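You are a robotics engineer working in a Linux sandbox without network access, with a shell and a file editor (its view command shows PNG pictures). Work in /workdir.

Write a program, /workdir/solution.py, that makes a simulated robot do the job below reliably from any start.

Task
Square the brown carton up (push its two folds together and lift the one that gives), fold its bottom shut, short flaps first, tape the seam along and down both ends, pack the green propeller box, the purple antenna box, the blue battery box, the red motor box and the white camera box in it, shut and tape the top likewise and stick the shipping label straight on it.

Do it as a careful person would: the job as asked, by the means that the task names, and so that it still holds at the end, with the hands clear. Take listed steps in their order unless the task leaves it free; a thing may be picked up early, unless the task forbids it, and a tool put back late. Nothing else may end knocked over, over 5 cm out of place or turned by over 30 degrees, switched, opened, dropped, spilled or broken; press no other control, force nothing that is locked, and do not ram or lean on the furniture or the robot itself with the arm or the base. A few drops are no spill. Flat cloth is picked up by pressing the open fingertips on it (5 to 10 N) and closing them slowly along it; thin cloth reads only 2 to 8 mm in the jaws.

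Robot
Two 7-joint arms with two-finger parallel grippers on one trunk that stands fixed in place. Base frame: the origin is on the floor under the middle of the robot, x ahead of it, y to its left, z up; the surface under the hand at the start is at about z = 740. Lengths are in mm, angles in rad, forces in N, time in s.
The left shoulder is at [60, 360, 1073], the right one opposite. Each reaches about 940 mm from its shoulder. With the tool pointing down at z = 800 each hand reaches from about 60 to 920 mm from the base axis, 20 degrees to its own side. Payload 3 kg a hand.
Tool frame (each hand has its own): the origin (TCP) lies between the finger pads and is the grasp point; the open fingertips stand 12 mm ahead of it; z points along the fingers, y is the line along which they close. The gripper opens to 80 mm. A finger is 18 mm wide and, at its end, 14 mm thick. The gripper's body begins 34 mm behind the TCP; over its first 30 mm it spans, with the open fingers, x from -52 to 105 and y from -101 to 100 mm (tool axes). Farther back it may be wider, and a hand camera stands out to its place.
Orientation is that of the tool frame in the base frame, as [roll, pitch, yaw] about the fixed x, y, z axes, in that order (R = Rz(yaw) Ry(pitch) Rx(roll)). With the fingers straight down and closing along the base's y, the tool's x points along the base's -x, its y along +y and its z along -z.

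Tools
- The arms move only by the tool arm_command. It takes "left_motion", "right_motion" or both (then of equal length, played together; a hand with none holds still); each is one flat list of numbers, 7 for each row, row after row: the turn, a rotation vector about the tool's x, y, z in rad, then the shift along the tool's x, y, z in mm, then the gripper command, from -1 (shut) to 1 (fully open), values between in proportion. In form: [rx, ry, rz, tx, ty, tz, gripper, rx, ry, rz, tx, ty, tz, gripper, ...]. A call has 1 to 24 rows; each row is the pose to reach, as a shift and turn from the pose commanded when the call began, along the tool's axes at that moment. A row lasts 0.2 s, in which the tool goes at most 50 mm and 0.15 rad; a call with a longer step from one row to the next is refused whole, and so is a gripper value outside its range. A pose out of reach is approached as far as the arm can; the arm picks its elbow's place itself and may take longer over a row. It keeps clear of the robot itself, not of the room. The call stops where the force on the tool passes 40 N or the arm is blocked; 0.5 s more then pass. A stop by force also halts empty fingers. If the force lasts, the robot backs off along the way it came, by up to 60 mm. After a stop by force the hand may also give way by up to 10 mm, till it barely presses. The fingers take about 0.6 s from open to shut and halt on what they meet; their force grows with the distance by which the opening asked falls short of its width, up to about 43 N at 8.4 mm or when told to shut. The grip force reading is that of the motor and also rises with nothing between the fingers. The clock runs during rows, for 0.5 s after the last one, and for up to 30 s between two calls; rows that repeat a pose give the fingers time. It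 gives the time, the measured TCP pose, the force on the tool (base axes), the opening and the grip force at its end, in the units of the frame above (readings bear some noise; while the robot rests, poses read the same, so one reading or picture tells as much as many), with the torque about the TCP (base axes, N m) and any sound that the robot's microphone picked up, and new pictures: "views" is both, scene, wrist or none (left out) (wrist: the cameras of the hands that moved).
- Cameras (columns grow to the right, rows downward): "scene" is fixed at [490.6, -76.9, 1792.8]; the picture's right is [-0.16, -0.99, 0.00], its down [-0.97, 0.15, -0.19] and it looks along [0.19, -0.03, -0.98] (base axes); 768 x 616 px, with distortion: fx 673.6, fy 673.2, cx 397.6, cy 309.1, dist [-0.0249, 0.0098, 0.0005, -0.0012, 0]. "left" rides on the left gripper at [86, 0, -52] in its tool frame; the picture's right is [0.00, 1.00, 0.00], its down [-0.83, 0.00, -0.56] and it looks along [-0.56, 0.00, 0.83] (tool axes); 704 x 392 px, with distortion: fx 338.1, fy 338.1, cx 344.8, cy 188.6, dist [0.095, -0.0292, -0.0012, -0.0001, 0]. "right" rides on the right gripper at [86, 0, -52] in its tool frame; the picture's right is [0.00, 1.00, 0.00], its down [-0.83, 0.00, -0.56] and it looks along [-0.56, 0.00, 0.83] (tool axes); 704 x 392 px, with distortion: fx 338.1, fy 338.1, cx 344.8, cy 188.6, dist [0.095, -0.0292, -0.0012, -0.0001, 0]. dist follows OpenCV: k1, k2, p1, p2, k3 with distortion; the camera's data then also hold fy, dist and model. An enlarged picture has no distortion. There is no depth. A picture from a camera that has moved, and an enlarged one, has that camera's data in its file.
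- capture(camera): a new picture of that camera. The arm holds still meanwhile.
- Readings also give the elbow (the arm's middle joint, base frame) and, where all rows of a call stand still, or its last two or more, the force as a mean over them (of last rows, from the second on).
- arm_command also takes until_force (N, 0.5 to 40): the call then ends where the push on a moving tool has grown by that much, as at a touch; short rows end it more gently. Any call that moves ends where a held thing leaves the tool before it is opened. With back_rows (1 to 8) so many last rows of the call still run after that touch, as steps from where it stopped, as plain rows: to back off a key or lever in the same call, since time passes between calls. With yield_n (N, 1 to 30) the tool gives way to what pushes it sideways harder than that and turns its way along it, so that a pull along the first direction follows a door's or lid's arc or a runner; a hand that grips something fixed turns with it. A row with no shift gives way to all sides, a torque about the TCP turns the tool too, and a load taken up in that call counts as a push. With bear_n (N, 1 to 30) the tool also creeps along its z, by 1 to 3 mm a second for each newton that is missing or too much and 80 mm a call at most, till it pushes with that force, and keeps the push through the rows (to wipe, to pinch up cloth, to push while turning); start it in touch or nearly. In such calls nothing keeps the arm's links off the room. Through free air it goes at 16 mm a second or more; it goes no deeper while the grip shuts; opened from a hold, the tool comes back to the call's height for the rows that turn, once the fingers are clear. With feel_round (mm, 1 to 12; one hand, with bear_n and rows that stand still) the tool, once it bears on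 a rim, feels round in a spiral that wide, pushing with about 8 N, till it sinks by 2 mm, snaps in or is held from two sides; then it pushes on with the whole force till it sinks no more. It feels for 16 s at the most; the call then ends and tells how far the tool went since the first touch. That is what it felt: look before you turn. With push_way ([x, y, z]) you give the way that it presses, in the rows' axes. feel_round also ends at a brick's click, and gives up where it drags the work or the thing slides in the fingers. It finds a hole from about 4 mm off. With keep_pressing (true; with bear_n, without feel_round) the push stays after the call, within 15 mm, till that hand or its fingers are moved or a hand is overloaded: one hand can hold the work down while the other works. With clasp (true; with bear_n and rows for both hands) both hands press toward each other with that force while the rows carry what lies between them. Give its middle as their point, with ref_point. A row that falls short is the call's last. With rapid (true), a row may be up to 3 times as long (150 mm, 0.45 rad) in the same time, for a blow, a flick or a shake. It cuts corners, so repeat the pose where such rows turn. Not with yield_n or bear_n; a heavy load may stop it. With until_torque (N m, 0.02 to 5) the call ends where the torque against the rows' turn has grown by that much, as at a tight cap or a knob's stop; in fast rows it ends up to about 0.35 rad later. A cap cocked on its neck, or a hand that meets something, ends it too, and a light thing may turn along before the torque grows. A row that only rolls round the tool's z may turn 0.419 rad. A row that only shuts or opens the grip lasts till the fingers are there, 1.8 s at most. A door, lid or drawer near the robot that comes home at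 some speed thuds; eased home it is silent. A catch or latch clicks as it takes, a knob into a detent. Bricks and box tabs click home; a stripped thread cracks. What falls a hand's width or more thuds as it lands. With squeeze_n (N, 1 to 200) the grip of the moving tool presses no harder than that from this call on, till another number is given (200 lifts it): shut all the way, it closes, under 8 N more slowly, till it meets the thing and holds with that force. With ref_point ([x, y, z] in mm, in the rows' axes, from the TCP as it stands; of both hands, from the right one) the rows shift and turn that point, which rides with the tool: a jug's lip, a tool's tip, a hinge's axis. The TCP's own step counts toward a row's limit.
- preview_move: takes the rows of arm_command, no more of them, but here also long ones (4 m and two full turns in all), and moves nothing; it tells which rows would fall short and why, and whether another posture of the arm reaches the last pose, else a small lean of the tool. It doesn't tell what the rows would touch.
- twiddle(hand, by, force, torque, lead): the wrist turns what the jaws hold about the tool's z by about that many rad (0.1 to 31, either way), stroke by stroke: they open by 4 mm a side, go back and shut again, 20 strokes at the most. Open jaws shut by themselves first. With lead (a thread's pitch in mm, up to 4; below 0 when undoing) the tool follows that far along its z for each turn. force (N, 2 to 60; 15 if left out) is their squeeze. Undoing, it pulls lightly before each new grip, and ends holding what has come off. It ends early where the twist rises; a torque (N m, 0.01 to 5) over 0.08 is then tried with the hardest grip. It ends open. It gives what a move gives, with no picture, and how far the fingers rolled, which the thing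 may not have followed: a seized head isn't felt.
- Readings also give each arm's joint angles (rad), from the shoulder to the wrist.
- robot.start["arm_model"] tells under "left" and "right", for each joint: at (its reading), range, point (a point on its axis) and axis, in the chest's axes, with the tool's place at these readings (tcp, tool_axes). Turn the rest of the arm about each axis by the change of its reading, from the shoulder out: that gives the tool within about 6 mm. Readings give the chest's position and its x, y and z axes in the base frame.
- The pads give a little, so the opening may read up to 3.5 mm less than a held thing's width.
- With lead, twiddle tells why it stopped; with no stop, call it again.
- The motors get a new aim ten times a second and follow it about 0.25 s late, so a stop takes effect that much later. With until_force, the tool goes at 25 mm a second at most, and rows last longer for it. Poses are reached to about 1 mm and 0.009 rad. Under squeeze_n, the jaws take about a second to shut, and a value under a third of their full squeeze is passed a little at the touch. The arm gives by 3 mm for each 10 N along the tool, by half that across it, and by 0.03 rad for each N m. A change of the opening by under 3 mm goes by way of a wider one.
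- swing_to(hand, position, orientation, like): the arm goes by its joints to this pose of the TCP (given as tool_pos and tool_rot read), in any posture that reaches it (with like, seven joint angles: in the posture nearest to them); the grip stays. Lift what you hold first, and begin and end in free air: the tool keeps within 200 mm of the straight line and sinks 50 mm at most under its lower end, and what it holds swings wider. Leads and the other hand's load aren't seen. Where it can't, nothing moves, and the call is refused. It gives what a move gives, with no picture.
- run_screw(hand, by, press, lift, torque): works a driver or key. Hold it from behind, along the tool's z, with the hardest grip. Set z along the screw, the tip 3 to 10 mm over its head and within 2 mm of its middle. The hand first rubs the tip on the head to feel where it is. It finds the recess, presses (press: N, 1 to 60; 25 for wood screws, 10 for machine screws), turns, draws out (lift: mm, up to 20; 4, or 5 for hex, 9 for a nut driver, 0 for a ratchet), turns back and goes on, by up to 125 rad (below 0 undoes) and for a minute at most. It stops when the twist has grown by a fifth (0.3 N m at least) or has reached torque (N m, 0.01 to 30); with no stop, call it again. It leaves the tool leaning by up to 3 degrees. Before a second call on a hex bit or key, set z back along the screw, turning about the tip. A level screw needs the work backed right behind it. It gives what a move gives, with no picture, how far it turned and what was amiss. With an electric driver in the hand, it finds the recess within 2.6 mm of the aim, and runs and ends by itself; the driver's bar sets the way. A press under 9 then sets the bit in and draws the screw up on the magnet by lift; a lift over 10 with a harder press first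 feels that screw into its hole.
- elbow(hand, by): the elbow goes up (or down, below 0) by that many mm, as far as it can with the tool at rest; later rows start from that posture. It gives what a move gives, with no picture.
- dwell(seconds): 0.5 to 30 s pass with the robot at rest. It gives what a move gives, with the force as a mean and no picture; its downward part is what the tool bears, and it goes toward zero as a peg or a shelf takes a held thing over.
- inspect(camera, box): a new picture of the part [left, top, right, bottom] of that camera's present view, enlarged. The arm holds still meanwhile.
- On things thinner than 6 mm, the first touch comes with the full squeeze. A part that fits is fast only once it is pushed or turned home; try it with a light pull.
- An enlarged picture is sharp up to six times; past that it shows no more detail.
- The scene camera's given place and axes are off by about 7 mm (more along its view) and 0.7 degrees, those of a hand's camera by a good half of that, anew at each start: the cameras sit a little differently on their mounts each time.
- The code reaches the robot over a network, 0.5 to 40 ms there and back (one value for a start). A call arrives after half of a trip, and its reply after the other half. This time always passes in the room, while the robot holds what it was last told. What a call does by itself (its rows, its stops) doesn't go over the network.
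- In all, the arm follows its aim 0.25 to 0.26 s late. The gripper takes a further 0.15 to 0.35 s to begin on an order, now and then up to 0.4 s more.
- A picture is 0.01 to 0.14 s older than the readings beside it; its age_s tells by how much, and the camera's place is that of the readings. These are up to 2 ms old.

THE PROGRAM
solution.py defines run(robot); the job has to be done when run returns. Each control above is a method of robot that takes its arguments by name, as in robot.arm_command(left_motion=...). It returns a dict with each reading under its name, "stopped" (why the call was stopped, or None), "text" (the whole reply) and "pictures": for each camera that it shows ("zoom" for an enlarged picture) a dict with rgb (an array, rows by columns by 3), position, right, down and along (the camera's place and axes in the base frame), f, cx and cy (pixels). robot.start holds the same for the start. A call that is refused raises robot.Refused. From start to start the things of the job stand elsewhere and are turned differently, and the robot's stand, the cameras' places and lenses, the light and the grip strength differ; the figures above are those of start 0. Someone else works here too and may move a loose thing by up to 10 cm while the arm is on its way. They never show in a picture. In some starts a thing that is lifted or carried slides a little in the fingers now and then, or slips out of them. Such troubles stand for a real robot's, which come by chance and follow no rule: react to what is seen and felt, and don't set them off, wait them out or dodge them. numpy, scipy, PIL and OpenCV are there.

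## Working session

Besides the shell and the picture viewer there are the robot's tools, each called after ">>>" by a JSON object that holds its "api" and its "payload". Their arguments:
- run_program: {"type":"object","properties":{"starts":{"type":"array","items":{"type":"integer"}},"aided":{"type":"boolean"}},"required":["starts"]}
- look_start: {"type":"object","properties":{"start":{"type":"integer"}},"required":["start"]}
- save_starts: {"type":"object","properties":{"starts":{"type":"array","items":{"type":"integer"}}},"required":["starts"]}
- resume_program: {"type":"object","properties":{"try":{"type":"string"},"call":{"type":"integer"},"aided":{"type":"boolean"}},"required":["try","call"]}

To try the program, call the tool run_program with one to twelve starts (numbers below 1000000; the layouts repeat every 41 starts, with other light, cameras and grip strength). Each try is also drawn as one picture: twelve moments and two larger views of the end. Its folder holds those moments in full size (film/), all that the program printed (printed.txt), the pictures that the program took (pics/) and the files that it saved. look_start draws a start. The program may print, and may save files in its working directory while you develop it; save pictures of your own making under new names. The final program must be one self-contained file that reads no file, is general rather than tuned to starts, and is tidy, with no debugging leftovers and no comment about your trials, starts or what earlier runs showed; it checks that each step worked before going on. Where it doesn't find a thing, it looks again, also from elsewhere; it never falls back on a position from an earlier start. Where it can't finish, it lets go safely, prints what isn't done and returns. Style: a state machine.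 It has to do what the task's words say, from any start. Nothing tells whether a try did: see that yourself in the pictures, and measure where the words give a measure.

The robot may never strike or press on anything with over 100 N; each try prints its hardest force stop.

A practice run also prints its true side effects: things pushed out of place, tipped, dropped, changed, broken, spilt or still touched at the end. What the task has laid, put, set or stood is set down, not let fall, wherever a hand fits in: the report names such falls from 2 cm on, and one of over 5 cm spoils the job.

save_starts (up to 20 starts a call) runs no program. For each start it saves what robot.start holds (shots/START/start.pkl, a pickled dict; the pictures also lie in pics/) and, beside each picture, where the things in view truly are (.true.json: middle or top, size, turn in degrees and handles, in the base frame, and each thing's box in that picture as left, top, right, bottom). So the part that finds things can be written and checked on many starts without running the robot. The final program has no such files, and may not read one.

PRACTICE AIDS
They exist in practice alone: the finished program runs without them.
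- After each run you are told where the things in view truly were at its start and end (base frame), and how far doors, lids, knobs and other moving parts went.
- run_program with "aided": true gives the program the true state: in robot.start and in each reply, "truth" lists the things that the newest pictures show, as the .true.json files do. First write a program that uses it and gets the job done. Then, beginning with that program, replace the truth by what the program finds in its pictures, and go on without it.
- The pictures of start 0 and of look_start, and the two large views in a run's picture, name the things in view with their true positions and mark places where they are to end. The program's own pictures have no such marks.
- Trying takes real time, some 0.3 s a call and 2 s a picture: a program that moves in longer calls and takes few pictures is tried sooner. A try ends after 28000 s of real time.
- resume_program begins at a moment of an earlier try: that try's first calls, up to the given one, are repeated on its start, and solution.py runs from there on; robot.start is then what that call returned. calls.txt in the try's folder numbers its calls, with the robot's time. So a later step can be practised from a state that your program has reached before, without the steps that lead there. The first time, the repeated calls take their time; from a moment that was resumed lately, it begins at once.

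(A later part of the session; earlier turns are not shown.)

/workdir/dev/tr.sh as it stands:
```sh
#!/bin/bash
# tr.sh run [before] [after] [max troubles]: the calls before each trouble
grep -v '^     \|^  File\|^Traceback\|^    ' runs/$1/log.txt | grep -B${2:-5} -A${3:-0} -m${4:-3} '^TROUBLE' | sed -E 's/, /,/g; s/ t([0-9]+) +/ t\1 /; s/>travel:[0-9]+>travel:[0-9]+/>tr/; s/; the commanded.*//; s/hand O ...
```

>>> {"api": "run_program", "payload": {"starts": [35,2,17,33,13,25,15,28,39,7], "aided": true}}

```text
start 35: the program ran to its end; ended at 978 s after 531 calls; force stops 0; side effects: order gun on the floor; picture: runs/078_start35/film.png
truly, at the start (base frame, mm): brown carton middle [636.0, -118.0, 742.0], turned 172.0 degrees; green propeller box middle [670.0, 161.0, 752.0], turned -130.0 degrees; brown carton inside top [643.0, -74.0, 818.0], turned 172.0 degrees; purple antenna box middle [518.0, 269.0, 753.0], turned 62.0 degrees; blue battery box middle [559.0, 82.0, 756.0], turned 40.0 degrees; red motor box middle [633.0, 261.0, 757.0], turned -13.0 degrees; white camera box middle [442.0, 144.0, 756.0], turned 78.0 degrees; shipping label middle [796.0, 166.0, 815.0], turned -61.0 degrees; folded orange t-shirt middle [635.0, 453.0, 792.0], turned -90.0 degrees; folded orange t-shirt middle [635.0, 448.0, 771.0], turned -89.0 degrees; brown carton back wall middle [488.0, -97.0, 751.0], turned to 178.0 degrees (shut 90.0, open 0.0); folded orange t-shirt middle [635.0, 454.0, 750.0], turned -91.0 degrees; brown carton back top flap middle [475.0, -184.0, 751.0], turned to 0.0 degrees (shut 90.0, open 0.0); brown carton back bottom flap middle [501.0, -9.0, 751.0], turned to 0.0 degrees (shut 90.0, open 0.0); brown carton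 left wall middle [666.0, -123.0, 748.0], turned to 2.0 degrees (shut 90.0, open 0.0); brown carton front top flap middle [623.0, -206.0, 742.0], turned to 0.0 degrees (shut 90.0, open 0.0)
truly, at the end (base frame, mm): brown carton middle [479.0, -100.0, 866.0], turned -152.0 degrees; green propeller box middle [654.0, 154.0, 752.0], turned -90.0 degrees; purple antenna box middle [518.0, 269.0, 753.0], turned 62.0 degrees; blue battery box middle [355.0, 130.0, 756.0], turned 0.0 degrees; red motor box middle [633.0, 261.0, 757.0], turned -13.0 degrees; white camera box middle [442.0, 144.0, 756.0], turned 78.0 degrees; shipping label middle [796.0, 166.0, 815.0], turned -61.0 degrees; brown carton back bottom flap middle [531.0, -212.0, 940.0], turned to 53.3 degrees (shut 90.0, open 0.0); brown carton right bottom flap middle [452.0, -203.0, 911.0], turned to 93.7 degrees (shut 90.0, open 0.0); brown carton back wall middle [545.0, -239.0, 866.0], turned to 92.6 degrees (shut 90.0, open 0.0); brown carton front bottom flap middle [493.0, -127.0, 940.0], turned to 53.3 degrees (shut 90.0, open 0.0); brown carton left bottom flap middle [572.0, -136.0, 911.0], turned to 92.8 degrees (shut 90.0, open 0.0); brown carton right wall middle [417.0, -219.0, 866.0], turned to 87.4 degrees (shut 90.0, open 0.0); brown carton left wall middle [606.0, -120.0, 866.0], turned to 87.4 degrees (shut 90.0, open 0.0); folded orange t-shirt middle [635.0, 453.0, 792.0], turned -90.0 degrees; brown carton back top flap middle [545.0, -238.0, 778.0], turned to 0.6 degrees (shut 90.0, open 0.0)
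truly, parts that move: brown carton back wall turns from 90 (shut) to 0 (open) degrees: 178 at the start, 78.7 to 178 on the way, 92.6 at the end; brown carton back top flap turns from 90 (shut) to 0 (open) degrees: 0 at the start, -0.8 to 2 on the way, 0.6 at the end; brown carton back bottom flap turns from 90 (shut) to 0 (open) degrees: 0 at the start, -0.3 to 90.4 on the way, 53.3 at the end; brown carton left wall turns from 90 (shut) to 0 (open) degrees: 2 at the start, 2 to 101.3 on the way, 87.4 at the end; brown carton front top flap turns from 90 (shut) to 0 (open) degrees: 0 at the start, -1 to 2.1 on the way, 1.4 at the end; brown carton left top flap turns from 90 (shut) to 0 (open) degrees: 0 at the start, 0 to 0 on the way, 0 at the end; brown carton right bottom flap turns from 90 (shut) to 0 (open) degrees: -0 at the start, -0 to 172 on the way, 93.7 at the end; brown carton right top flap turns from 90 (shut) to 0 (open) degrees: -0 at the start, -0 to -0 on the way, 0 at the end
take_gun: stopped in row 3 (left hand): the arm was blocked (hand on something outside); the commanded pose is now the measured one
take_gun: stopped in row 2 (left hand): the arm was blocked (hand on something outside); the commanded pose is now the measured one
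take_gun: stopped in row 3 (left hand): the arm was blocked (hand on something outside); the commanded pose is now the measured one
take_gun: stopped in row 2 (left hand): the arm was blocked (hand on something outside); the commanded pose is now the measured one
take_gun: stopped in row 3 (left hand): the arm was blocked (hand on something outside); the commanded pose is now the measured one
take_gun: stopped in row 3 (left hand): the arm was blocked (hand on something outside); the commanded pose is now the measured one
take_gun: stopped in row 1 (left hand): the arm was blocked (hand on something outside); the commanded pose is now the measured one
while letting go: stopped in row 1 (left hand): the arm was blocked (arm near the other arm); the commanded pose is now the measured one
while letting go: stopped in row 1 (left hand): the arm was blocked (arm near the other arm); the commanded pose is now the measured one
fetch_gun: the gun thing is not to be seen
fetch_gun: the gun thing is not to be seen
fetch_gun: the gun thing is not to be seen
fetch_gun: the gun thing is not to be seen
fetch_gun: the gun thing is not to be seen
dev stop: fetch_gun the gun thing is not to be seen call 529
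end t 978 calls 529

start 2: the program ran to its end; ended at 1090 s after 559 calls; force stops 0; side effects: none; picture: runs/078_start2/film.png
truly, at the start (base frame, mm): brown carton middle [524.0, -166.0, 742.0], turned -117.0 degrees; green propeller box middle [529.0, 105.0, 752.0], turned -103.0 degrees; brown carton inside top [485.0, -146.0, 818.0], turned -117.0 degrees; purple antenna box middle [655.0, 175.0, 753.0], turned 75.0 degrees; blue battery box middle [669.0, -17.0, 756.0], turned 168.0 degrees; red motor box middle [644.0, 85.0, 757.0], turned -74.0 degrees; white camera box middle [483.0, 177.0, 756.0], turned 177.0 degrees; shipping label middle [748.0, 70.0, 815.0], turned -90.0 degrees; brown carton left top flap middle [614.0, -178.0, 748.0], turned to 0.0 degrees (shut 90.0, open 0.0); brown carton front top flap middle [603.0, -206.0, 742.0], turned to 0.0 degrees (shut 90.0, open 0.0); brown carton left wall middle [538.0, -139.0, 748.0], turned to 2.0 degrees (shut 90.0, open 0.0); folded orange t-shirt middle [635.0, 353.0, 792.0], turned -90.0 degrees; brown carton back top flap middle [535.0, -340.0, 751.0], turned to 0.0 degrees (shut 90.0, open 0.0); brown carton left bottom flap middle [462.0, -100.0, 748.0], turned to 0.0 degrees (shut 90.0, open 0.0); folded orange t-shirt middle [635.0, 348.0, 771.0], turned -89.0 degrees; brown carton back wall middle [456.0, -299.0, 751.0], turned to 178.0 degrees (shut 90.0, open 0.0)
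truly, at the end (base frame, mm): brown carton middle [496.0, -95.0, 792.0], turned 27.0 degrees; shipping label middle [518.0, -127.0, 845.0], turned -64.0 degrees; folded orange t-shirt middle [635.0, 353.0, 792.0], turned -90.0 degrees; folded orange t-shirt middle [635.0, 348.0, 771.0], turned -89.0 degrees; red tape gun middle [679.0, -548.0, 769.0], turned 6.0 degrees; folded orange t-shirt middle [635.0, 353.0, 750.0], turned -91.0 degrees
truly, parts that move: brown carton left top flap turns from 90 (shut) to 0 (open) degrees: 0 at the start, 0 to 89.8 on the way, 89.7 at the end; brown carton front top flap turns from 90 (shut) to 0 (open) degrees: 0 at the start, -88 to 90.1 on the way, 90 at the end; brown carton left wall turns from 90 (shut) to 0 (open) degrees: 2 at the start, 2 to 104 on the way, 87.4 at the end; brown carton back top flap turns from 90 (shut) to 0 (open) degrees: 0 at the start, -88.5 to 90.1 on the way, 89.8 at the end; brown carton left bottom flap turns from 90 (shut) to 0 (open) degrees: 0 at the start, 0 to 172 on the way, 89.7 at the end; brown carton back wall turns from 90 (shut) to 0 (open) degrees: 178 at the start, 76 to 178 on the way, 92.6 at the end; brown carton right top flap turns from 90 (shut) to 0 (open) degrees: -0 at the start, -0 to 89.8 on the way, 89.7 at the end; brown carton right wall turns from 90 (shut) to 0 (open) degrees: 2 at the start, 2 to 104 on the way, 87.4 at the end
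pack: stopped in row 5 (left hand): the held thing left the tool; the commanded pose is now the measured one
The job is done.
end t 1090 calls 559

start 17: the program ran to its end; ended at 1068 s after 578 calls; force stops 2, the hardest at 40 N; side effects: green propeller box was let fall 2 cm into its place; picture: runs/078_start17/film.png
truly, at the start (base frame, mm): brown carton middle [580.0, -109.0, 742.0], turned -110.0 degrees; green propeller box middle [504.0, 88.0, 752.0], turned -18.0 degrees; brown carton inside top [538.0, -93.0, 818.0], turned -110.0 degrees; purple antenna box middle [589.0, 206.0, 753.0], turned -1.0 degrees; blue battery box middle [767.0, 91.0, 756.0], turned -18.0 degrees; red motor box middle [648.0, 109.0, 757.0], turned -122.0 degrees; white camera box middle [525.0, 191.0, 756.0], turned 155.0 degrees; shipping label middle [841.0, 127.0, 815.0], turned -92.0 degrees; brown carton front top flap middle [664.0, -139.0, 742.0], turned to 0.0 degrees (shut 90.0, open 0.0); brown carton left top flap middle [670.0, -110.0, 748.0], turned to 0.0 degrees (shut 90.0, open 0.0); brown carton back top flap middle [612.0, -280.0, 751.0], turned to 0.0 degrees (shut 90.0, open 0.0); folded orange t-shirt middle [685.0, 403.0, 792.0], turned -90.0 degrees; brown carton left wall middle [591.0, -80.0, 748.0], turned to 2.0 degrees (shut 90.0, open 0.0); brown carton back wall middle [528.0, -249.0, 751.0], turned to 178.0 degrees (shut 90.0, open 0.0); folded orange t-shirt middle [685.0, 398.0, 771.0], turned -89.0 degrees; folded orange t-shirt middle [685.0, 404.0, 750.0], turned -91.0 degrees
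truly, at the end (base frame, mm): brown carton middle [524.0, -102.0, 792.0], turned 29.0 degrees; shipping label middle [542.0, -136.0, 845.0], turned -61.0 degrees; folded orange t-shirt middle [685.0, 403.0, 792.0], turned -90.0 degrees; folded orange t-shirt middle [685.0, 398.0, 771.0], turned -89.0 degrees
truly, parts that move: brown carton front top flap turns from 90 (shut) to 0 (open) degrees: 0 at the start, -88.3 to 90.2 on the way, 90.1 at the end; brown carton left top flap turns from 90 (shut) to 0 (open) degrees: 0 at the start, 0 to 90 on the way, 89.8 at the end; brown carton back top flap turns from 90 (shut) to 0 (open) degrees: 0 at the start, -84.5 to 90.3 on the way, 89.6 at the end; brown carton left wall turns from 90 (shut) to 0 (open) degrees: 2 at the start, 2 to 103.2 on the way, 87.4 at the end; brown carton back wall turns from 90 (shut) to 0 (open) degrees: 178 at the start, 76.8 to 178 on the way, 92.6 at the end; brown carton right wall turns from 90 (shut) to 0 (open) degrees: 2 at the start, 2 to 103.2 on the way, 87.4 at the end; brown carton right top flap turns from 90 (shut) to 0 (open) degrees: -0 at the start, -0 to 90 on the way, 89.8 at the end; brown carton back bottom flap turns from 90 (shut) to 0 (open) degrees: 0 at the start, -0.4 to 90.4 on the way, 90 at the end
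square: stopped in row 2 (left hand): the force on the tool passed its limit at 40 N (the readings are from after the stop); the commanded pose is now the measured one
square: stopped in row 2 (left hand): the force on the tool passed its limit at 40 N (the readings are from after the stop); the commanded pose is now the measured one
The tape on the top may have a gap.
The job is done.
end t 1068 calls 578

start 33: the program ran to its end; ended at 949 s after 494 calls; force stops 0; side effects: none; picture: runs/078_start33/film.png
truly, at the start (base frame, mm): brown carton middle [602.0, -234.0, 742.0], turned -158.0 degrees; green propeller box middle [635.0, 177.0, 752.0], turned 89.0 degrees; brown carton inside top [586.0, -193.0, 818.0], turned -158.0 degrees; purple antenna box middle [480.0, 182.0, 753.0], turned 94.0 degrees; blue battery box middle [591.0, 31.0, 756.0], turned -100.0 degrees; red motor box middle [473.0, 22.0, 757.0], turned -66.0 degrees; white camera box middle [453.0, 107.0, 756.0], turned 144.0 degrees; shipping label middle [773.0, 105.0, 815.0], turned -105.0 degrees; brown carton front top flap middle [635.0, -317.0, 742.0], turned to 0.0 degrees (shut 90.0, open 0.0); brown carton left top flap middle [662.0, -302.0, 748.0], turned to 0.0 degrees (shut 90.0, open 0.0); brown carton back top flap middle [496.0, -372.0, 751.0], turned to 0.0 degrees (shut 90.0, open 0.0); brown carton left wall middle [630.0, -223.0, 748.0], turned to 2.0 degrees (shut 90.0, open 0.0); brown carton back wall middle [463.0, -290.0, 751.0], turned to 178.0 degrees (shut 90.0, open 0.0); brown carton left bottom flap middle [599.0, -144.0, 748.0], turned to 0.0 degrees (shut 90.0, open 0.0); brown carton front bottom flap middle [569.0,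 -152.0, 742.0], turned to 0.0 degrees (shut 90.0, open 0.0); folded orange t-shirt middle [635.0, 353.0, 792.0], turned -90.0 degrees
truly, at the end (base frame, mm): brown carton middle [478.0, -139.0, 792.0], turned 26.0 degrees; shipping label middle [497.0, -171.0, 845.0], turned -64.0 degrees; folded orange t-shirt middle [635.0, 353.0, 792.0], turned -90.0 degrees; folded orange t-shirt middle [635.0, 348.0, 771.0], turned -89.0 degrees; folded orange t-shirt middle [635.0, 354.0, 750.0], turned -91.0 degrees; brown carton back top flap middle [534.0, -239.0, 843.0], turned to 89.8 degrees (shut 90.0, open 0.0); brown carton left top flap middle [452.0, -235.0, 839.0], turned to 89.8 degrees (shut 90.0, open 0.0); brown carton back wall middle [551.0, -274.0, 792.0], turned to 92.6 degrees (shut 90.0, open 0.0)
truly, parts that move: brown carton front top flap turns from 90 (shut) to 0 (open) degrees: 0 at the start, -88.8 to 90.1 on the way, 90.1 at the end; brown carton left top flap turns from 90 (shut) to 0 (open) degrees: 0 at the start, 0 to 90.5 on the way, 89.8 at the end; brown carton back top flap turns from 90 (shut) to 0 (open) degrees: 0 at the start, -88.6 to 90.1 on the way, 89.8 at the end; brown carton left wall turns from 90 (shut) to 0 (open) degrees: 2 at the start, 2 to 104.1 on the way, 87.4 at the end; brown carton back wall turns from 90 (shut) to 0 (open) degrees: 178 at the start, 75.9 to 178 on the way, 92.6 at the end; brown carton left bottom flap turns from 90 (shut) to 0 (open) degrees: 0 at the start, 0 to 172 on the way, 89.7 at the end; brown carton front bottom flap turns from 90 (shut) to 0 (open) degrees: 0 at the start, 0 to 90.4 on the way, 90 at the end; brown carton back bottom flap turns from 90 (shut) to 0 (open) degrees: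 0 at the start, -0.2 to 90.4 on the way, 90 at the end
clear: stopped in row 10 (left hand): the held thing left the tool; the commanded pose is now the measured one
The job is done.
end t 949 calls 494

start 13: the program ran to its end; ended at 678 s after 343 calls; force stops 0; side effects: none; picture: runs/078_start13/film.png
truly, at the start (base frame, mm): brown carton middle [712.0, -145.0, 742.0], turned -67.0 degrees; green propeller box middle [745.0, 116.0, 752.0], turned -95.0 degrees; brown carton inside top [671.0, -162.0, 818.0], turned -67.0 degrees; purple antenna box middle [771.0, 205.0, 753.0], turned 68.0 degrees; blue battery box middle [780.0, 41.0, 756.0], turned -103.0 degrees; red motor box middle [603.0, 18.0, 757.0], turned 117.0 degrees; white camera box middle [597.0, 192.0, 756.0], turned 72.0 degrees; shipping label middle [915.0, 174.0, 815.0], turned -82.0 degrees; brown carton left bottom flap middle [622.0, -150.0, 748.0], turned to 0.0 degrees (shut 90.0, open 0.0); brown carton front bottom flap middle [630.0, -179.0, 742.0], turned to 0.0 degrees (shut 90.0, open 0.0); brown carton back bottom flap middle [688.0, -318.0, 751.0], turned to 0.0 degrees (shut 90.0, open 0.0); brown carton left wall middle [700.0, -117.0, 748.0], turned to 2.0 degrees (shut 90.0, open 0.0); brown carton back wall middle [770.0, -283.0, 751.0], turned to 178.0 degrees (shut 90.0, open 0.0); folded orange t-shirt middle [785.0, 403.0, 792.0], turned -90.0 degrees; folded orange t-shirt middle [785.0, 398.0, 771.0], turned -89.0 degrees; brown carton left top flap middle [778.0, -84.0, 748.0], turned to 0.0 degrees (shut 90.0, open 0.0)
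truly, at the end (base frame, mm): brown carton middle [523.0, -73.0, 866.0], turned -153.0 degrees; green propeller box middle [745.0, 116.0, 752.0], turned -95.0 degrees; purple antenna box middle [557.0, 286.0, 753.0], turned 90.0 degrees; blue battery box middle [780.0, 41.0, 756.0], turned -103.0 degrees; red motor box middle [610.0, 85.0, 757.0], turned 90.0 degrees; white camera box middle [597.0, 192.0, 756.0], turned 72.0 degrees; shipping label middle [915.0, 174.0, 815.0], turned -82.0 degrees; folded orange t-shirt middle [785.0, 403.0, 792.0], turned -90.0 degrees; brown carton back bottom flap middle [573.0, -185.0, 940.0], turned to 53.3 degrees (shut 90.0, open 0.0); brown carton back wall middle [587.0, -212.0, 866.0], turned to 92.6 degrees (shut 90.0, open 0.0); folded orange t-shirt middle [785.0, 398.0, 771.0], turned -89.0 degrees
truly, parts that move: brown carton left bottom flap turns from 90 (shut) to 0 (open) degrees: 0 at the start, 0 to 172 on the way, 92.4 at the end; brown carton front bottom flap turns from 90 (shut) to 0 (open) degrees: 0 at the start, 0 to 90.4 on the way, 53.3 at the end; brown carton back bottom flap turns from 90 (shut) to 0 (open) degrees: 0 at the start, -0.3 to 90.4 on the way, 53.3 at the end; brown carton left wall turns from 90 (shut) to 0 (open) degrees: 2 at the start, 2 to 104.7 on the way, 87.4 at the end; brown carton back wall turns from 90 (shut) to 0 (open) degrees: 178 at the start, 75.3 to 178 on the way, 92.6 at the end; brown carton left top flap turns from 90 (shut) to 0 (open) degrees: 0 at the start, 0 to 0 on the way, 0 at the end; brown carton right bottom flap turns from 90 (shut) to 0 (open) degrees: -0 at the start, -0 to 172 on the way, 93.7 at the end; brown carton front top flap turns from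 90 (shut) to 0 (open) degrees: 0 at the start, 0 to 2.1 on the way, 2.1 at the end
tape: stopped in row 9 (right hand): the held thing left the tool; the commanded pose is now the measured one
fetch_gun: found no way to get at the gun
fetch_gun: found no way to get at the gun
fetch_gun: found no way to get at the gun
fetch_gun: found no way to get at the gun
fetch_gun: found no way to get at the gun
fetch_gun: found no way to get at the gun
The gun is not back in its place.
take_gun: the gun cannot be taken as it lies
Not done: tape the bottom, pack the green box, pack the purple box, pack the blue box, pack the red box, pack the white box, shut the top, tape the top, stick the label
end t 678 calls 343

start 25: the program ran to its end; ended at 1334 s after 685 calls; force stops 0; side effects: green propeller box was let fall 2 cm into its place; picture: runs/078_start25/film.png
truly, at the start (base frame, mm): brown carton middle [521.0, -53.0, 742.0], turned 160.0 degrees; green propeller box middle [531.0, 246.0, 752.0], turned 179.0 degrees; brown carton inside top [536.0, -11.0, 818.0], turned 160.0 degrees; purple antenna box middle [724.0, 223.0, 753.0], turned 169.0 degrees; blue battery box middle [739.0, 62.0, 756.0], turned -18.0 degrees; red motor box middle [649.0, 125.0, 757.0], turned 49.0 degrees; white camera box middle [465.0, 178.0, 756.0], turned -42.0 degrees; shipping label middle [845.0, 167.0, 815.0], turned -100.0 degrees; brown carton left top flap middle [521.0, -143.0, 748.0], turned to 0.0 degrees (shut 90.0, open 0.0); red tape gun middle [620.0, -342.0, 769.0], turned 1.0 degrees; brown carton left wall middle [550.0, -63.0, 748.0], turned to 2.0 degrees (shut 90.0, open 0.0); brown carton front top flap middle [491.0, -137.0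, 742.0], turned to 0.0 degrees (shut 90.0, open 0.0); folded orange t-shirt middle [685.0, 453.0, 792.0], turned -90.0 degrees; brown carton left bottom flap middle [578.0, 17.0, 748.0], turned to 0.0 degrees (shut 90.0, open 0.0); folded orange t-shirt middle [685.0, 448.0, 771.0], turned -89.0 degrees; brown carton front bottom flap middle [551.0, 31.0, 742.0], turned to 0.0 degrees (shut 90.0, open 0.0)
truly, at the end (base frame, mm): brown carton middle [508.0, -34.0, 792.0], turned 38.0 degrees; shipping label middle [529.0, -62.0, 845.0], turned -52.0 degrees; folded orange t-shirt middle [685.0, 453.0, 792.0], turned -90.0 degrees; folded orange t-shirt middle [685.0, 448.0, 771.0], turned -89.0 degrees; folded orange t-shirt middle [685.0, 454.0, 750.0], turned -91.0 degrees; red tape gun middle [623.0, -340.0, 769.0], turned 2.0 degrees
truly, parts that move: brown carton left top flap turns from 90 (shut) to 0 (open) degrees: 0 at the start, 0 to 91 on the way, 89.8 at the end; brown carton left wall turns from 90 (shut) to 0 (open) degrees: 2 at the start, 2 to 102.1 on the way, 87.4 at the end; brown carton front top flap turns from 90 (shut) to 0 (open) degrees: 0 at the start, -89.3 to 90.3 on the way, 90.1 at the end; brown carton left bottom flap turns from 90 (shut) to 0 (open) degrees: 0 at the start, 0 to 172 on the way, 89.7 at the end; brown carton front bottom flap turns from 90 (shut) to 0 (open) degrees: 0 at the start, 0 to 90.4 on the way, 90 at the end; brown carton back bottom flap turns from 90 (shut) to 0 (open) degrees: 0 at the start, -0.4 to 90.4 on the way, 90 at the end; brown carton right bottom flap turns from 90 (shut) to 0 (open) degrees: -0 at the start, -0 to 172 on the way, 89.7 at the end; brown carton back wall turns from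 90 (shut) to 0 (open) degrees: 178 at the start, 77.9 to 178 on the way, 92.6 at the end
take_gun: stopped in row 5 (left hand): the arm was blocked (hand on something outside); the commanded pose is now the measured one
take_gun: stopped in row 3 (left hand): the arm was blocked (hand on something outside); the commanded pose is now the measured one
take_gun: stopped in row 1 (left hand): the arm was blocked (hand on something outside); the commanded pose is now the measured one
take_gun: stopped in row 2 (left hand): the arm was blocked (hand on something outside); the commanded pose is now the measured one
take_gun: stopped in row 1 (left hand): the arm was blocked (hand on something outside); the commanded pose is now the measured one
take_gun: stopped in row 5 (left hand): the arm was blocked (hand on something outside); the commanded pose is now the measured one
stick: the left hand fell 213 mm short
while letting go: the left hand fell 25 mm short
The job is done.
end t 1334 calls 685

start 15: the program ran to its end; ended at 1052 s after 544 calls; force stops 0; side effects: none; picture: runs/078_start15/film.png
truly, at the start (base frame, mm): brown carton middle [661.0, -203.0, 742.0], turned -95.0 degrees; green propeller box middle [698.0, 25.0, 752.0], turned -84.0 degrees; brown carton inside top [616.0, -199.0, 818.0], turned -95.0 degrees; purple antenna box middle [628.0, 113.0, 753.0], turned 33.0 degrees; blue battery box middle [593.0, 12.0, 756.0], turned 12.0 degrees; red motor box middle [501.0, -22.0, 757.0], turned -168.0 degrees; white camera box middle [483.0, 103.0, 756.0], turned -155.0 degrees; shipping label middle [796.0, -1.0, 815.0], turned -89.0 degrees; folded orange t-shirt middle [685.0, 303.0, 792.0], turned -90.0 degrees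; folded orange t-shirt middle [685.0, 298.0, 771.0], turned -89.0 degrees; folded orange t-shirt middle [685.0, 304.0, 750.0], turned -91.0 degrees; label feeder middle [829.0, -1.0, 777.0], turned -89.0 degrees; brown carton back bottom flap middle [558.0, -344.0, 751.0], turned to 0.0 degrees (shut 90.0, open 0.0); brown carton front bottom flap middle [572.0, -195.0, 742.0], turned to 0.0 degrees (shut 90.0, open 0.0); brown carton left bottom flap middle [579.0, -165.0, 748.0], turned to 0.0 degrees (shut 90.0, open 0.0); brown carton back wall middle [646.0, -353.0, 751.0], turned to 178.0 degrees (shut 90.0, open 0.0)
truly, at the end (base frame, mm): brown carton middle [509.0, -113.0, 792.0], turned 28.0 degrees; shipping label middle [527.0, -147.0, 845.0], turned -62.0 degrees; red tape gun middle [680.0, -554.0, 769.0], turned 9.0 degrees; folded orange t-shirt middle [685.0, 303.0, 792.0], turned -90.0 degrees; folded orange t-shirt middle [685.0, 298.0, 771.0], turned -89.0 degrees; folded orange t-shirt middle [685.0, 304.0, 750.0], turned -91.0 degrees
truly, parts that move: brown carton back bottom flap turns from 90 (shut) to 0 (open) degrees: 0 at the start, -0.3 to 90.4 on the way, 90 at the end; brown carton front bottom flap turns from 90 (shut) to 0 (open) degrees: 0 at the start, 0 to 90.4 on the way, 90 at the end; brown carton left bottom flap turns from 90 (shut) to 0 (open) degrees: 0 at the start, 0 to 172 on the way, 89.7 at the end; brown carton back wall turns from 90 (shut) to 0 (open) degrees: 178 at the start, 77.4 to 178 on the way, 92.6 at the end; brown carton right bottom flap turns from 90 (shut) to 0 (open) degrees: -0 at the start, -0 to 172 on the way, 89.7 at the end; brown carton right wall turns from 90 (shut) to 0 (open)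 degrees: 2 at the start, 2 to 102.6 on the way, 87.4 at the end; brown carton back top flap turns from 90 (shut) to 0 (open) degrees: 0 at the start, -87.3 to 90.3 on the way, 89.7 at the end; brown carton left wall turns from 90 (shut) to 0 (open) degrees: 2 at the start, 2 to 102.6 on the way, 87.4 at the end
pack: stopped in row 3 (left hand): the held thing left the tool; the commanded pose is now the measured one
The job is done.
end t 1052 calls 542

start 28: the program ran to its end; ended at 931 s after 499 calls; force stops 0; side effects: green propeller box was let fall 2 cm into its place; purple antenna box was let fall 2 cm into its place; picture: runs/078_start28/film.png
truly, at the start (base frame, mm): brown carton middle [711.0, -168.0, 742.0], turned -89.0 degrees; green propeller box middle [508.0, 73.0, 752.0], turned -146.0 degrees; brown carton inside top [667.0, -169.0, 818.0], turned -89.0 degrees; purple antenna box middle [576.0, 198.0, 753.0], turned -83.0 degrees; blue battery box middle [698.0, 67.0, 756.0], turned 141.0 degrees; red motor box middle [604.0, 4.0, 757.0], turned 118.0 degrees; white camera box middle [790.0, 227.0, 756.0], turned 113.0 degrees; shipping label middle [801.0, 124.0, 815.0], turned -91.0 degrees; brown carton front bottom flap middle [622.0, -170.0, 742.0], turned to 0.0 degrees (shut 90.0, open 0.0); brown carton left bottom flap middle [626.0, -140.0, 748.0], turned to 0.0 degrees (shut 90.0, open 0.0); brown carton back bottom flap middle [626.0, -320.0, 751.0], turned to 0.0 degrees (shut 90.0, open 0.0); folded orange t-shirt middle [685.0, 403.0, 792.0], turned -90.0 degrees; folded orange t-shirt middle [685.0, 398.0, 771.0], turned -89.0 degrees; brown carton left wall middle [710.0, -138.0,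 748.0], turned to 2.0 degrees (shut 90.0, open 0.0); brown carton back wall middle [714.0, -318.0, 751.0], turned to 178.0 degrees (shut 90.0, open 0.0); brown carton left top flap middle [795.0, -136.0, 748.0], turned to 0.0 degrees (shut 90.0, open 0.0)
truly, at the end (base frame, mm): brown carton middle [481.0, -38.0, 792.0], turned 33.0 degrees; shipping label middle [504.0, -69.0, 845.0], turned -57.0 degrees; folded orange t-shirt middle [685.0, 403.0, 792.0], turned -90.0 degrees; folded orange t-shirt middle [685.0, 398.0, 771.0], turned -89.0 degrees; red tape gun middle [734.0, -510.0, 769.0], turned 8.0 degrees
truly, parts that move: brown carton front bottom flap turns from 90 (shut) to 0 (open) degrees: 0 at the start, -0.9 to 90.4 on the way, 90 at the end; brown carton left bottom flap turns from 90 (shut) to 0 (open) degrees: 0 at the start, 0 to 172 on the way, 89.7 at the end; brown carton back bottom flap turns from 90 (shut) to 0 (open) degrees: 0 at the start, -1.1 to 90.4 on the way, 90 at the end; brown carton left wall turns from 90 (shut) to 0 (open) degrees: 2 at the start, 2 to 102.6 on the way, 87.4 at the end; brown carton back wall turns from 90 (shut) to 0 (open) degrees: 178 at the start, 77.4 to 178 on the way, 92.6 at the end; brown carton left top flap turns from 90 (shut) to 0 (open) degrees: 0 at the start, 0 to 90 on the way, 90 at the end; brown carton right bottom flap turns from 90 (shut) to 0 (open) degrees: -0 at the start, -0 to 172 on the way, 89.7 at the end; brown carton right wall turns from 90 (shut) to 0 (open) degrees: 2 at the start, 2 to 102.6 on the way, 87.4 at the end
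The job is done.
end t 931 calls 499

start 39: the program ran to its end; ended at 804 s after 387 calls; force stops 0; side effects: none; picture: runs/078_start39/film.png
truly, at the start (base frame, mm): brown carton middle [563.0, -178.0, 742.0], turned -87.0 degrees; green propeller box middle [547.0, 46.0, 752.0], turned 76.0 degrees; brown carton inside top [519.0, -180.0, 818.0], turned -87.0 degrees; purple antenna box middle [724.0, 121.0, 753.0], turned 120.0 degrees; blue battery box middle [714.0, 3.0, 756.0], turned -103.0 degrees; red motor box middle [795.0, -121.0, 757.0], turned -123.0 degrees; white camera box middle [569.0, 125.0, 756.0], turned 158.0 degrees; shipping label middle [798.0, 10.0, 815.0], turned -89.0 degrees; brown carton back wall middle [572.0, -328.0, 751.0], turned to 178.0 degrees (shut 90.0, open 0.0); brown carton back top flap middle [660.0, -322.0, 751.0], turned to 0.0 degrees (shut 90.0, open 0.0); folded orange t-shirt middle [685.0, 303.0, 792.0], turned -90.0 degrees; brown carton back bottom flap middle [483.0, -333.0, 751.0], turned to 0.0 degrees (shut 90.0, open 0.0); brown carton left wall middle [561.0, -148.0, 748.0], turned to 2.0 degrees (shut 90.0, open 0.0); brown carton front top flap middle [652.0, -173.0, 742.0], turned to 0.0 degrees (shut 90.0, open 0.0); brown carton left top flap middle [646.0, -143.0, 748.0], turned to 0.0 degrees (shut 90.0, open 0.0); folded orange t-shirt middle [685.0, 298.0, 771.0], turned -89.0 degrees
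truly, at the end (base frame, mm): brown carton middle [538.0, -125.0, 866.0], turned -134.0 degrees; green propeller box middle [386.0, 93.0, 752.0], turned 90.0 degrees; purple antenna box middle [460.0, 321.0, 753.0], turned 134.0 degrees; blue battery box middle [461.0, 197.0, 756.0], turned -90.0 degrees; red motor box middle [637.0, 46.0, 757.0], turned -135.0 degrees; white camera box middle [569.0, 125.0, 756.0], turned 158.0 degrees; shipping label middle [798.0, 10.0, 815.0], turned -89.0 degrees; red tape gun middle [629.0, -544.0, 769.0], turned -5.0 degrees; brown carton right bottom flap middle [544.0, -232.0, 911.0], turned to 93.1 degrees (shut 90.0, open 0.0); brown carton right wall middle [516.0, -258.0, 866.0], turned to 87.4 degrees (shut 90.0, open 0.0); folded orange t-shirt middle [685.0, 303.0, 792.0], turned -90.0 degrees; brown carton back bottom flap middle [623.0, -217.0, 942.0], turned to 49.2 degrees (shut 90.0, open 0.0); folded orange t-shirt middle [685.0, 298.0, 771.0], turned -89.0 degrees; folded orange t-shirt middle [685.0, 304.0, 750.0], turned -91.0 degrees; brown carton back wall middle [643.0, -237.0, 866.0], turned to 92.6 degrees (shut 90.0, open 0.0)
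truly, parts that move: brown carton back wall turns from 90 (shut) to 0 (open) degrees: 178 at the start, 78.3 to 178 on the way, 92.6 at the end; brown carton back top flap turns from 90 (shut) to 0 (open) degrees: 0 at the start, -0.3 to 1.4 on the way, 0.8 at the end; brown carton back bottom flap turns from 90 (shut) to 0 (open) degrees: 0 at the start, -0.1 to 89.1 on the way, 49.2 at the end; brown carton left wall turns from 90 (shut) to 0 (open) degrees: 2 at the start, 2 to 101.7 on the way, 87.4 at the end; brown carton front top flap turns from 90 (shut) to 0 (open) degrees: 0 at the start, -0.9 to 0.8 on the way, -0.1 at the end; brown carton left top flap turns from 90 (shut) to 0 (open) degrees: 0 at the start, 0 to 0 on the way, 0 at the end; brown carton right wall turns from 90 (shut) to 0 (open) degrees: 2 at the start, 2 to 101.7 on the way, 87.4 at the end; brown carton right bottom flap turns from 90 (shut) to 0 (open) degrees: -0 at the start, -0 to 172 on the way, 93.1 at the end
clear: something is in the way of the fingers
take_gun: stopped in row 16 (right hand): the held thing left the tool; the commanded pose is now the measured one
fold_longs: the right hand fell 76 mm short
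fold_longs: the right hand fell 77 mm short
fold_longs: the right hand fell 73 mm short
fold_longs: the right hand fell 78 mm short
fold_longs: the right hand fell 77 mm short
fold_longs: the right hand fell 79 mm short
Not done: tape the bottom, pack the green box, pack the purple box, pack the blue box, pack the red box, pack the white box, shut the top, tape the top, stick the label
end t 804 calls 387

start 7: the program ran to its end; ended at 1066 s after 563 calls; force stops 0; side effects: none; picture: runs/078_start7/film.png
truly, at the start (base frame, mm): brown carton middle [640.0, -178.0, 742.0], turned -64.0 degrees; green propeller box middle [668.0, 95.0, 752.0], turned -103.0 degrees; brown carton inside top [600.0, -198.0, 818.0], turned -64.0 degrees; purple antenna box middle [592.0, 2.0, 753.0], turned -171.0 degrees; blue battery box middle [745.0, 3.0, 756.0], turned 24.0 degrees; red motor box middle [721.0, 168.0, 757.0], turned -92.0 degrees; white camera box middle [544.0, 145.0, 756.0], turned -69.0 degrees; shipping label middle [879.0, 62.0, 815.0], turned -87.0 degrees; brown carton back bottom flap middle [626.0, -352.0, 751.0], turned to 0.0 degrees (shut 90.0, open 0.0); folded orange t-shirt middle [735.0, 353.0, 792.0], turned -90.0 degrees; brown carton back wall middle [706.0, -313.0, 751.0], turned to 178.0 degrees (shut 90.0, open 0.0); brown carton front bottom flap middle [560.0, -217.0, 742.0], turned to 0.0 degrees (shut 90.0, open 0.0); folded orange t-shirt middle [735.0, 348.0, 771.0], turned -89.0 degrees; brown carton left bottom flap middle [551.0, -188.0, 748.0], turned to 0.0 degrees (shut 90.0, open 0.0); folded orange t-shirt middle [735.0, 354.0, 750.0], turned -91.0 degrees; brown carton left wall middle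 [627.0, -151.0, 748.0], turned to 2.0 degrees (shut 90.0, open 0.0)
truly, at the end (base frame, mm): brown carton middle [505.0, -95.0, 792.0], turned 31.0 degrees; shipping label middle [526.0, -130.0, 845.0], turned -59.0 degrees; folded orange t-shirt middle [735.0, 353.0, 792.0], turned -90.0 degrees; folded orange t-shirt middle [735.0, 348.0, 771.0], turned -89.0 degrees; folded orange t-shirt middle [735.0, 354.0, 750.0], turned -91.0 degrees
truly, parts that move: brown carton back bottom flap turns from 90 (shut) to 0 (open) degrees: 0 at the start, -0.2 to 90.4 on the way, 90 at the end; brown carton back wall turns from 90 (shut) to 0 (open) degrees: 178 at the start, 75.3 to 178 on the way, 92.6 at the end; brown carton front bottom flap turns from 90 (shut) to 0 (open) degrees: 0 at the start, 0 to 90.4 on the way, 90 at the end; brown carton left bottom flap turns from 90 (shut) to 0 (open) degrees: 0 at the start, 0 to 172 on the way, 89.7 at the end; brown carton left wall turns from 90 (shut) to 0 (open) degrees: 2 at the start, 2 to 104.7 on the way, 87.4 at the end; brown carton right bottom flap turns from 90 (shut) to 0 (open) degrees: -0 at the start, -0 to 172 on the way, 89.7 at the end; brown carton right wall turns from 90 (shut) to 0 (open) degrees: 2 at the start, 2 to 104.7 on the way, 87.4 at the end; brown carton left top flap turns from 90 (shut) to 0 (open) degrees: 0 at the start, 0 to 91.1 on the way, 89.7 at the end
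pack: stopped in row 3 (left hand): the held thing left the tool; the commanded pose is now the measured one
take_gun: stopped in row 10 (right hand): the held thing left the tool; the commanded pose is now the measured one
The job is done.
end t 1066 calls 563
```

```bash
cd /workdir; grep -h "PLAN" runs/078_start{35,25}/log.txt | cut -c1-200; Q=1 dev/tr.sh 078_start35 6 0 2 | cut -c1-330; Q=1 dev/tr.sh 078_start25 4 0 2 | cut -c1-330
```

```text
   PLAN edge 244.0 spot [514.0, -170.0, 26.0] sq [460.0, -155.0, -16.0] {'board': [792.0, -216.0, -7.0], 'shirts': [638.0, 461.0, -1.0]}
   PLAN edge 288.0 spot [550.0, -80.0, 30.0] sq [460.0, -80.0, -8.0] {'board': [845.0, -217.0, 5.0], 'shirts': [685.0, 462.0, 1.0]}
132 t247 fold_longs:2036 | L [440.5,-204.4,931.8] F[2.2,1.7,14.6] o79.3 q[0.56,0.61,0.53,1.66,-0.53,1.0,1.78]
STATE take_gun call 132 t 247
133 t248 take_gun:2047>reach_for:1733>tr>rise:1277 | (l F[0.0,1.0,14.0]) | R [666.7,-293.0,1107.8] F[0.5,-0.3,0.1] o6.0 q[-0.08,0.57,-0.15,1.35,0.95,1.99,0.91]
134 t253 take_gun:2047>reach_for:1733>tr | (l F[1.0,-1.0,15.0]) | R [541.6,-498.1,891.7] F[0.2,0.2,0.1] o60.5 q[0.07,0.13,-0.28,2.56,0.66,0.17,-0.84]
135 t253 capture take_gun:2047>reach_for:1734>find:1723 right
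136 t256 take_gun:2051>pick_up:1747 | (l F[1.0,-0.0,7.0]) | R [537.9,-475.9,857.6] F[0.7,-0.1,-0.8] o60.5 q[-0.55,0.21,0.34,2.61,0.3,0.01,-0.53] STOP stopped in row 3 (left hand): the arm was blocked (hand on something outside)
TROUBLE take_gun Trouble('stopped in row 3 (left hand): the arm was blocked (hand on something outside)
--
174 t325 capture take_gun:2047>reach_for:1734>find:1723 right
175 t329 take_gun:2051>pick_up:1747 | (l F[2.0,-0.0,12.0]) | R [528.4,-438.1,800.4] F[-0.5,-1.1,0.5] o60.1 q[-0.42,0.38,0.24,2.63,0.1,-0.19,-0.31]
176 t329 take_gun:2051>pick_up:1748 | (l F[1.0,1.0,11.0]) | R [530.6,-437.9,791.8] F[0.1,-0.8,0.4] o60.1 q[-0.37,0.41,0.21,2.62,0.12,-0.2,-0.31]
177 t331 take_gun:2051>pick_up:1749 | (l F[1.0,0.0,12.0]) | R [540.1,-435.9,769.7] F[-0.1,0.2,2.7] o60.1 q[-0.33,0.5,0.18,2.56,0.13,-0.23,-0.31]
178 t333 take_gun:2051>pick_up:1751>grip:1266 | (l F[2.0,0.0,13.0]) | R [539.9,-435.9,769.6] F[0.2,-0.9,2.8] o22.3 q[-0.34,0.5,0.18,2.56,0.12,-0.24,-0.31]
179 t334 take_gun:2052 | (l F[0.0,0.0,9.0]) | R [539.7,-436.0,769.1] F[0.0,-0.9,0.4] o21.9 q[-0.33,0.49,0.18,2.56,0.12,-0.22,-0.31] STOP stopped in row 2 (left hand): the arm was blocked (hand on something outside)
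TROUBLE take_gun Trouble('stopped in row 2 (left hand): the arm was blocked (hand on something outside)
103 t215 capture take_gun:2047>reach_for:1734>find:1723 right
104 t218 take_gun:2051>pick_up:1747 | (l F[1.0,-1.0,14.0]) | R [567.6,-358.2,802.4] F[-0.5,0.2,-1.0] o59.9 q[-0.0,0.42,0.11,2.5,0.57,-0.12,-0.51]
105 t218 take_gun:2051>pick_up:1748 | (l F[0.0,0.0,15.0]) | R [571.7,-360.9,793.7] F[0.6,0.2,-0.1] o59.9 q[-0.04,0.45,0.13,2.48,0.56,-0.14,-0.52]
106 t220 take_gun:2051>pick_up:1749 | (l F[1.0,0.0,7.0]) | R [576.0,-361.6,780.9] F[0.3,0.4,-0.9] o59.9 q[-0.06,0.5,0.15,2.45,0.55,-0.16,-0.52] STOP stopped in row 5 (left hand): the arm was blocked (hand on something outside)
TROUBLE take_gun Trouble('stopped in row 5 (left hand): the arm was blocked (hand on something outside)
--
142 t286 take_gun:2047>reach_for:1733>tr>rise:1277 | (l F[0.0,0.0,13.0]) | R [714.4,-196.0,1110.5] F[0.6,0.2,-0.9] o6.5 q[0.24,0.84,-0.52,0.99,1.29,2.12,1.03]
143 t291 take_gun:2047>reach_for:1733>tr | (l F[1.0,-0.0,13.0]) | R [579.9,-421.8,888.0] F[0.5,0.2,-0.3] o60.6 q[0.6,0.24,-0.62,2.47,0.8,0.21,-0.77]
144 t291 capture take_gun:2047>reach_for:1734>find:1723 right
145 t294 take_gun:2051>pick_up:1747 | (l F[2.0,2.0,6.0]) | R [567.6,-377.8,824.8] F[0.1,-0.9,-0.7] o60.6 q[0.03,0.35,0.05,2.51,0.66,-0.06,-0.61] STOP stopped in row 3 (left hand): the arm was blocked (hand on something outside)
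TROUBLE take_gun Trouble('stopped in row 3 (left hand): the arm was blocked (hand on something outside)
```

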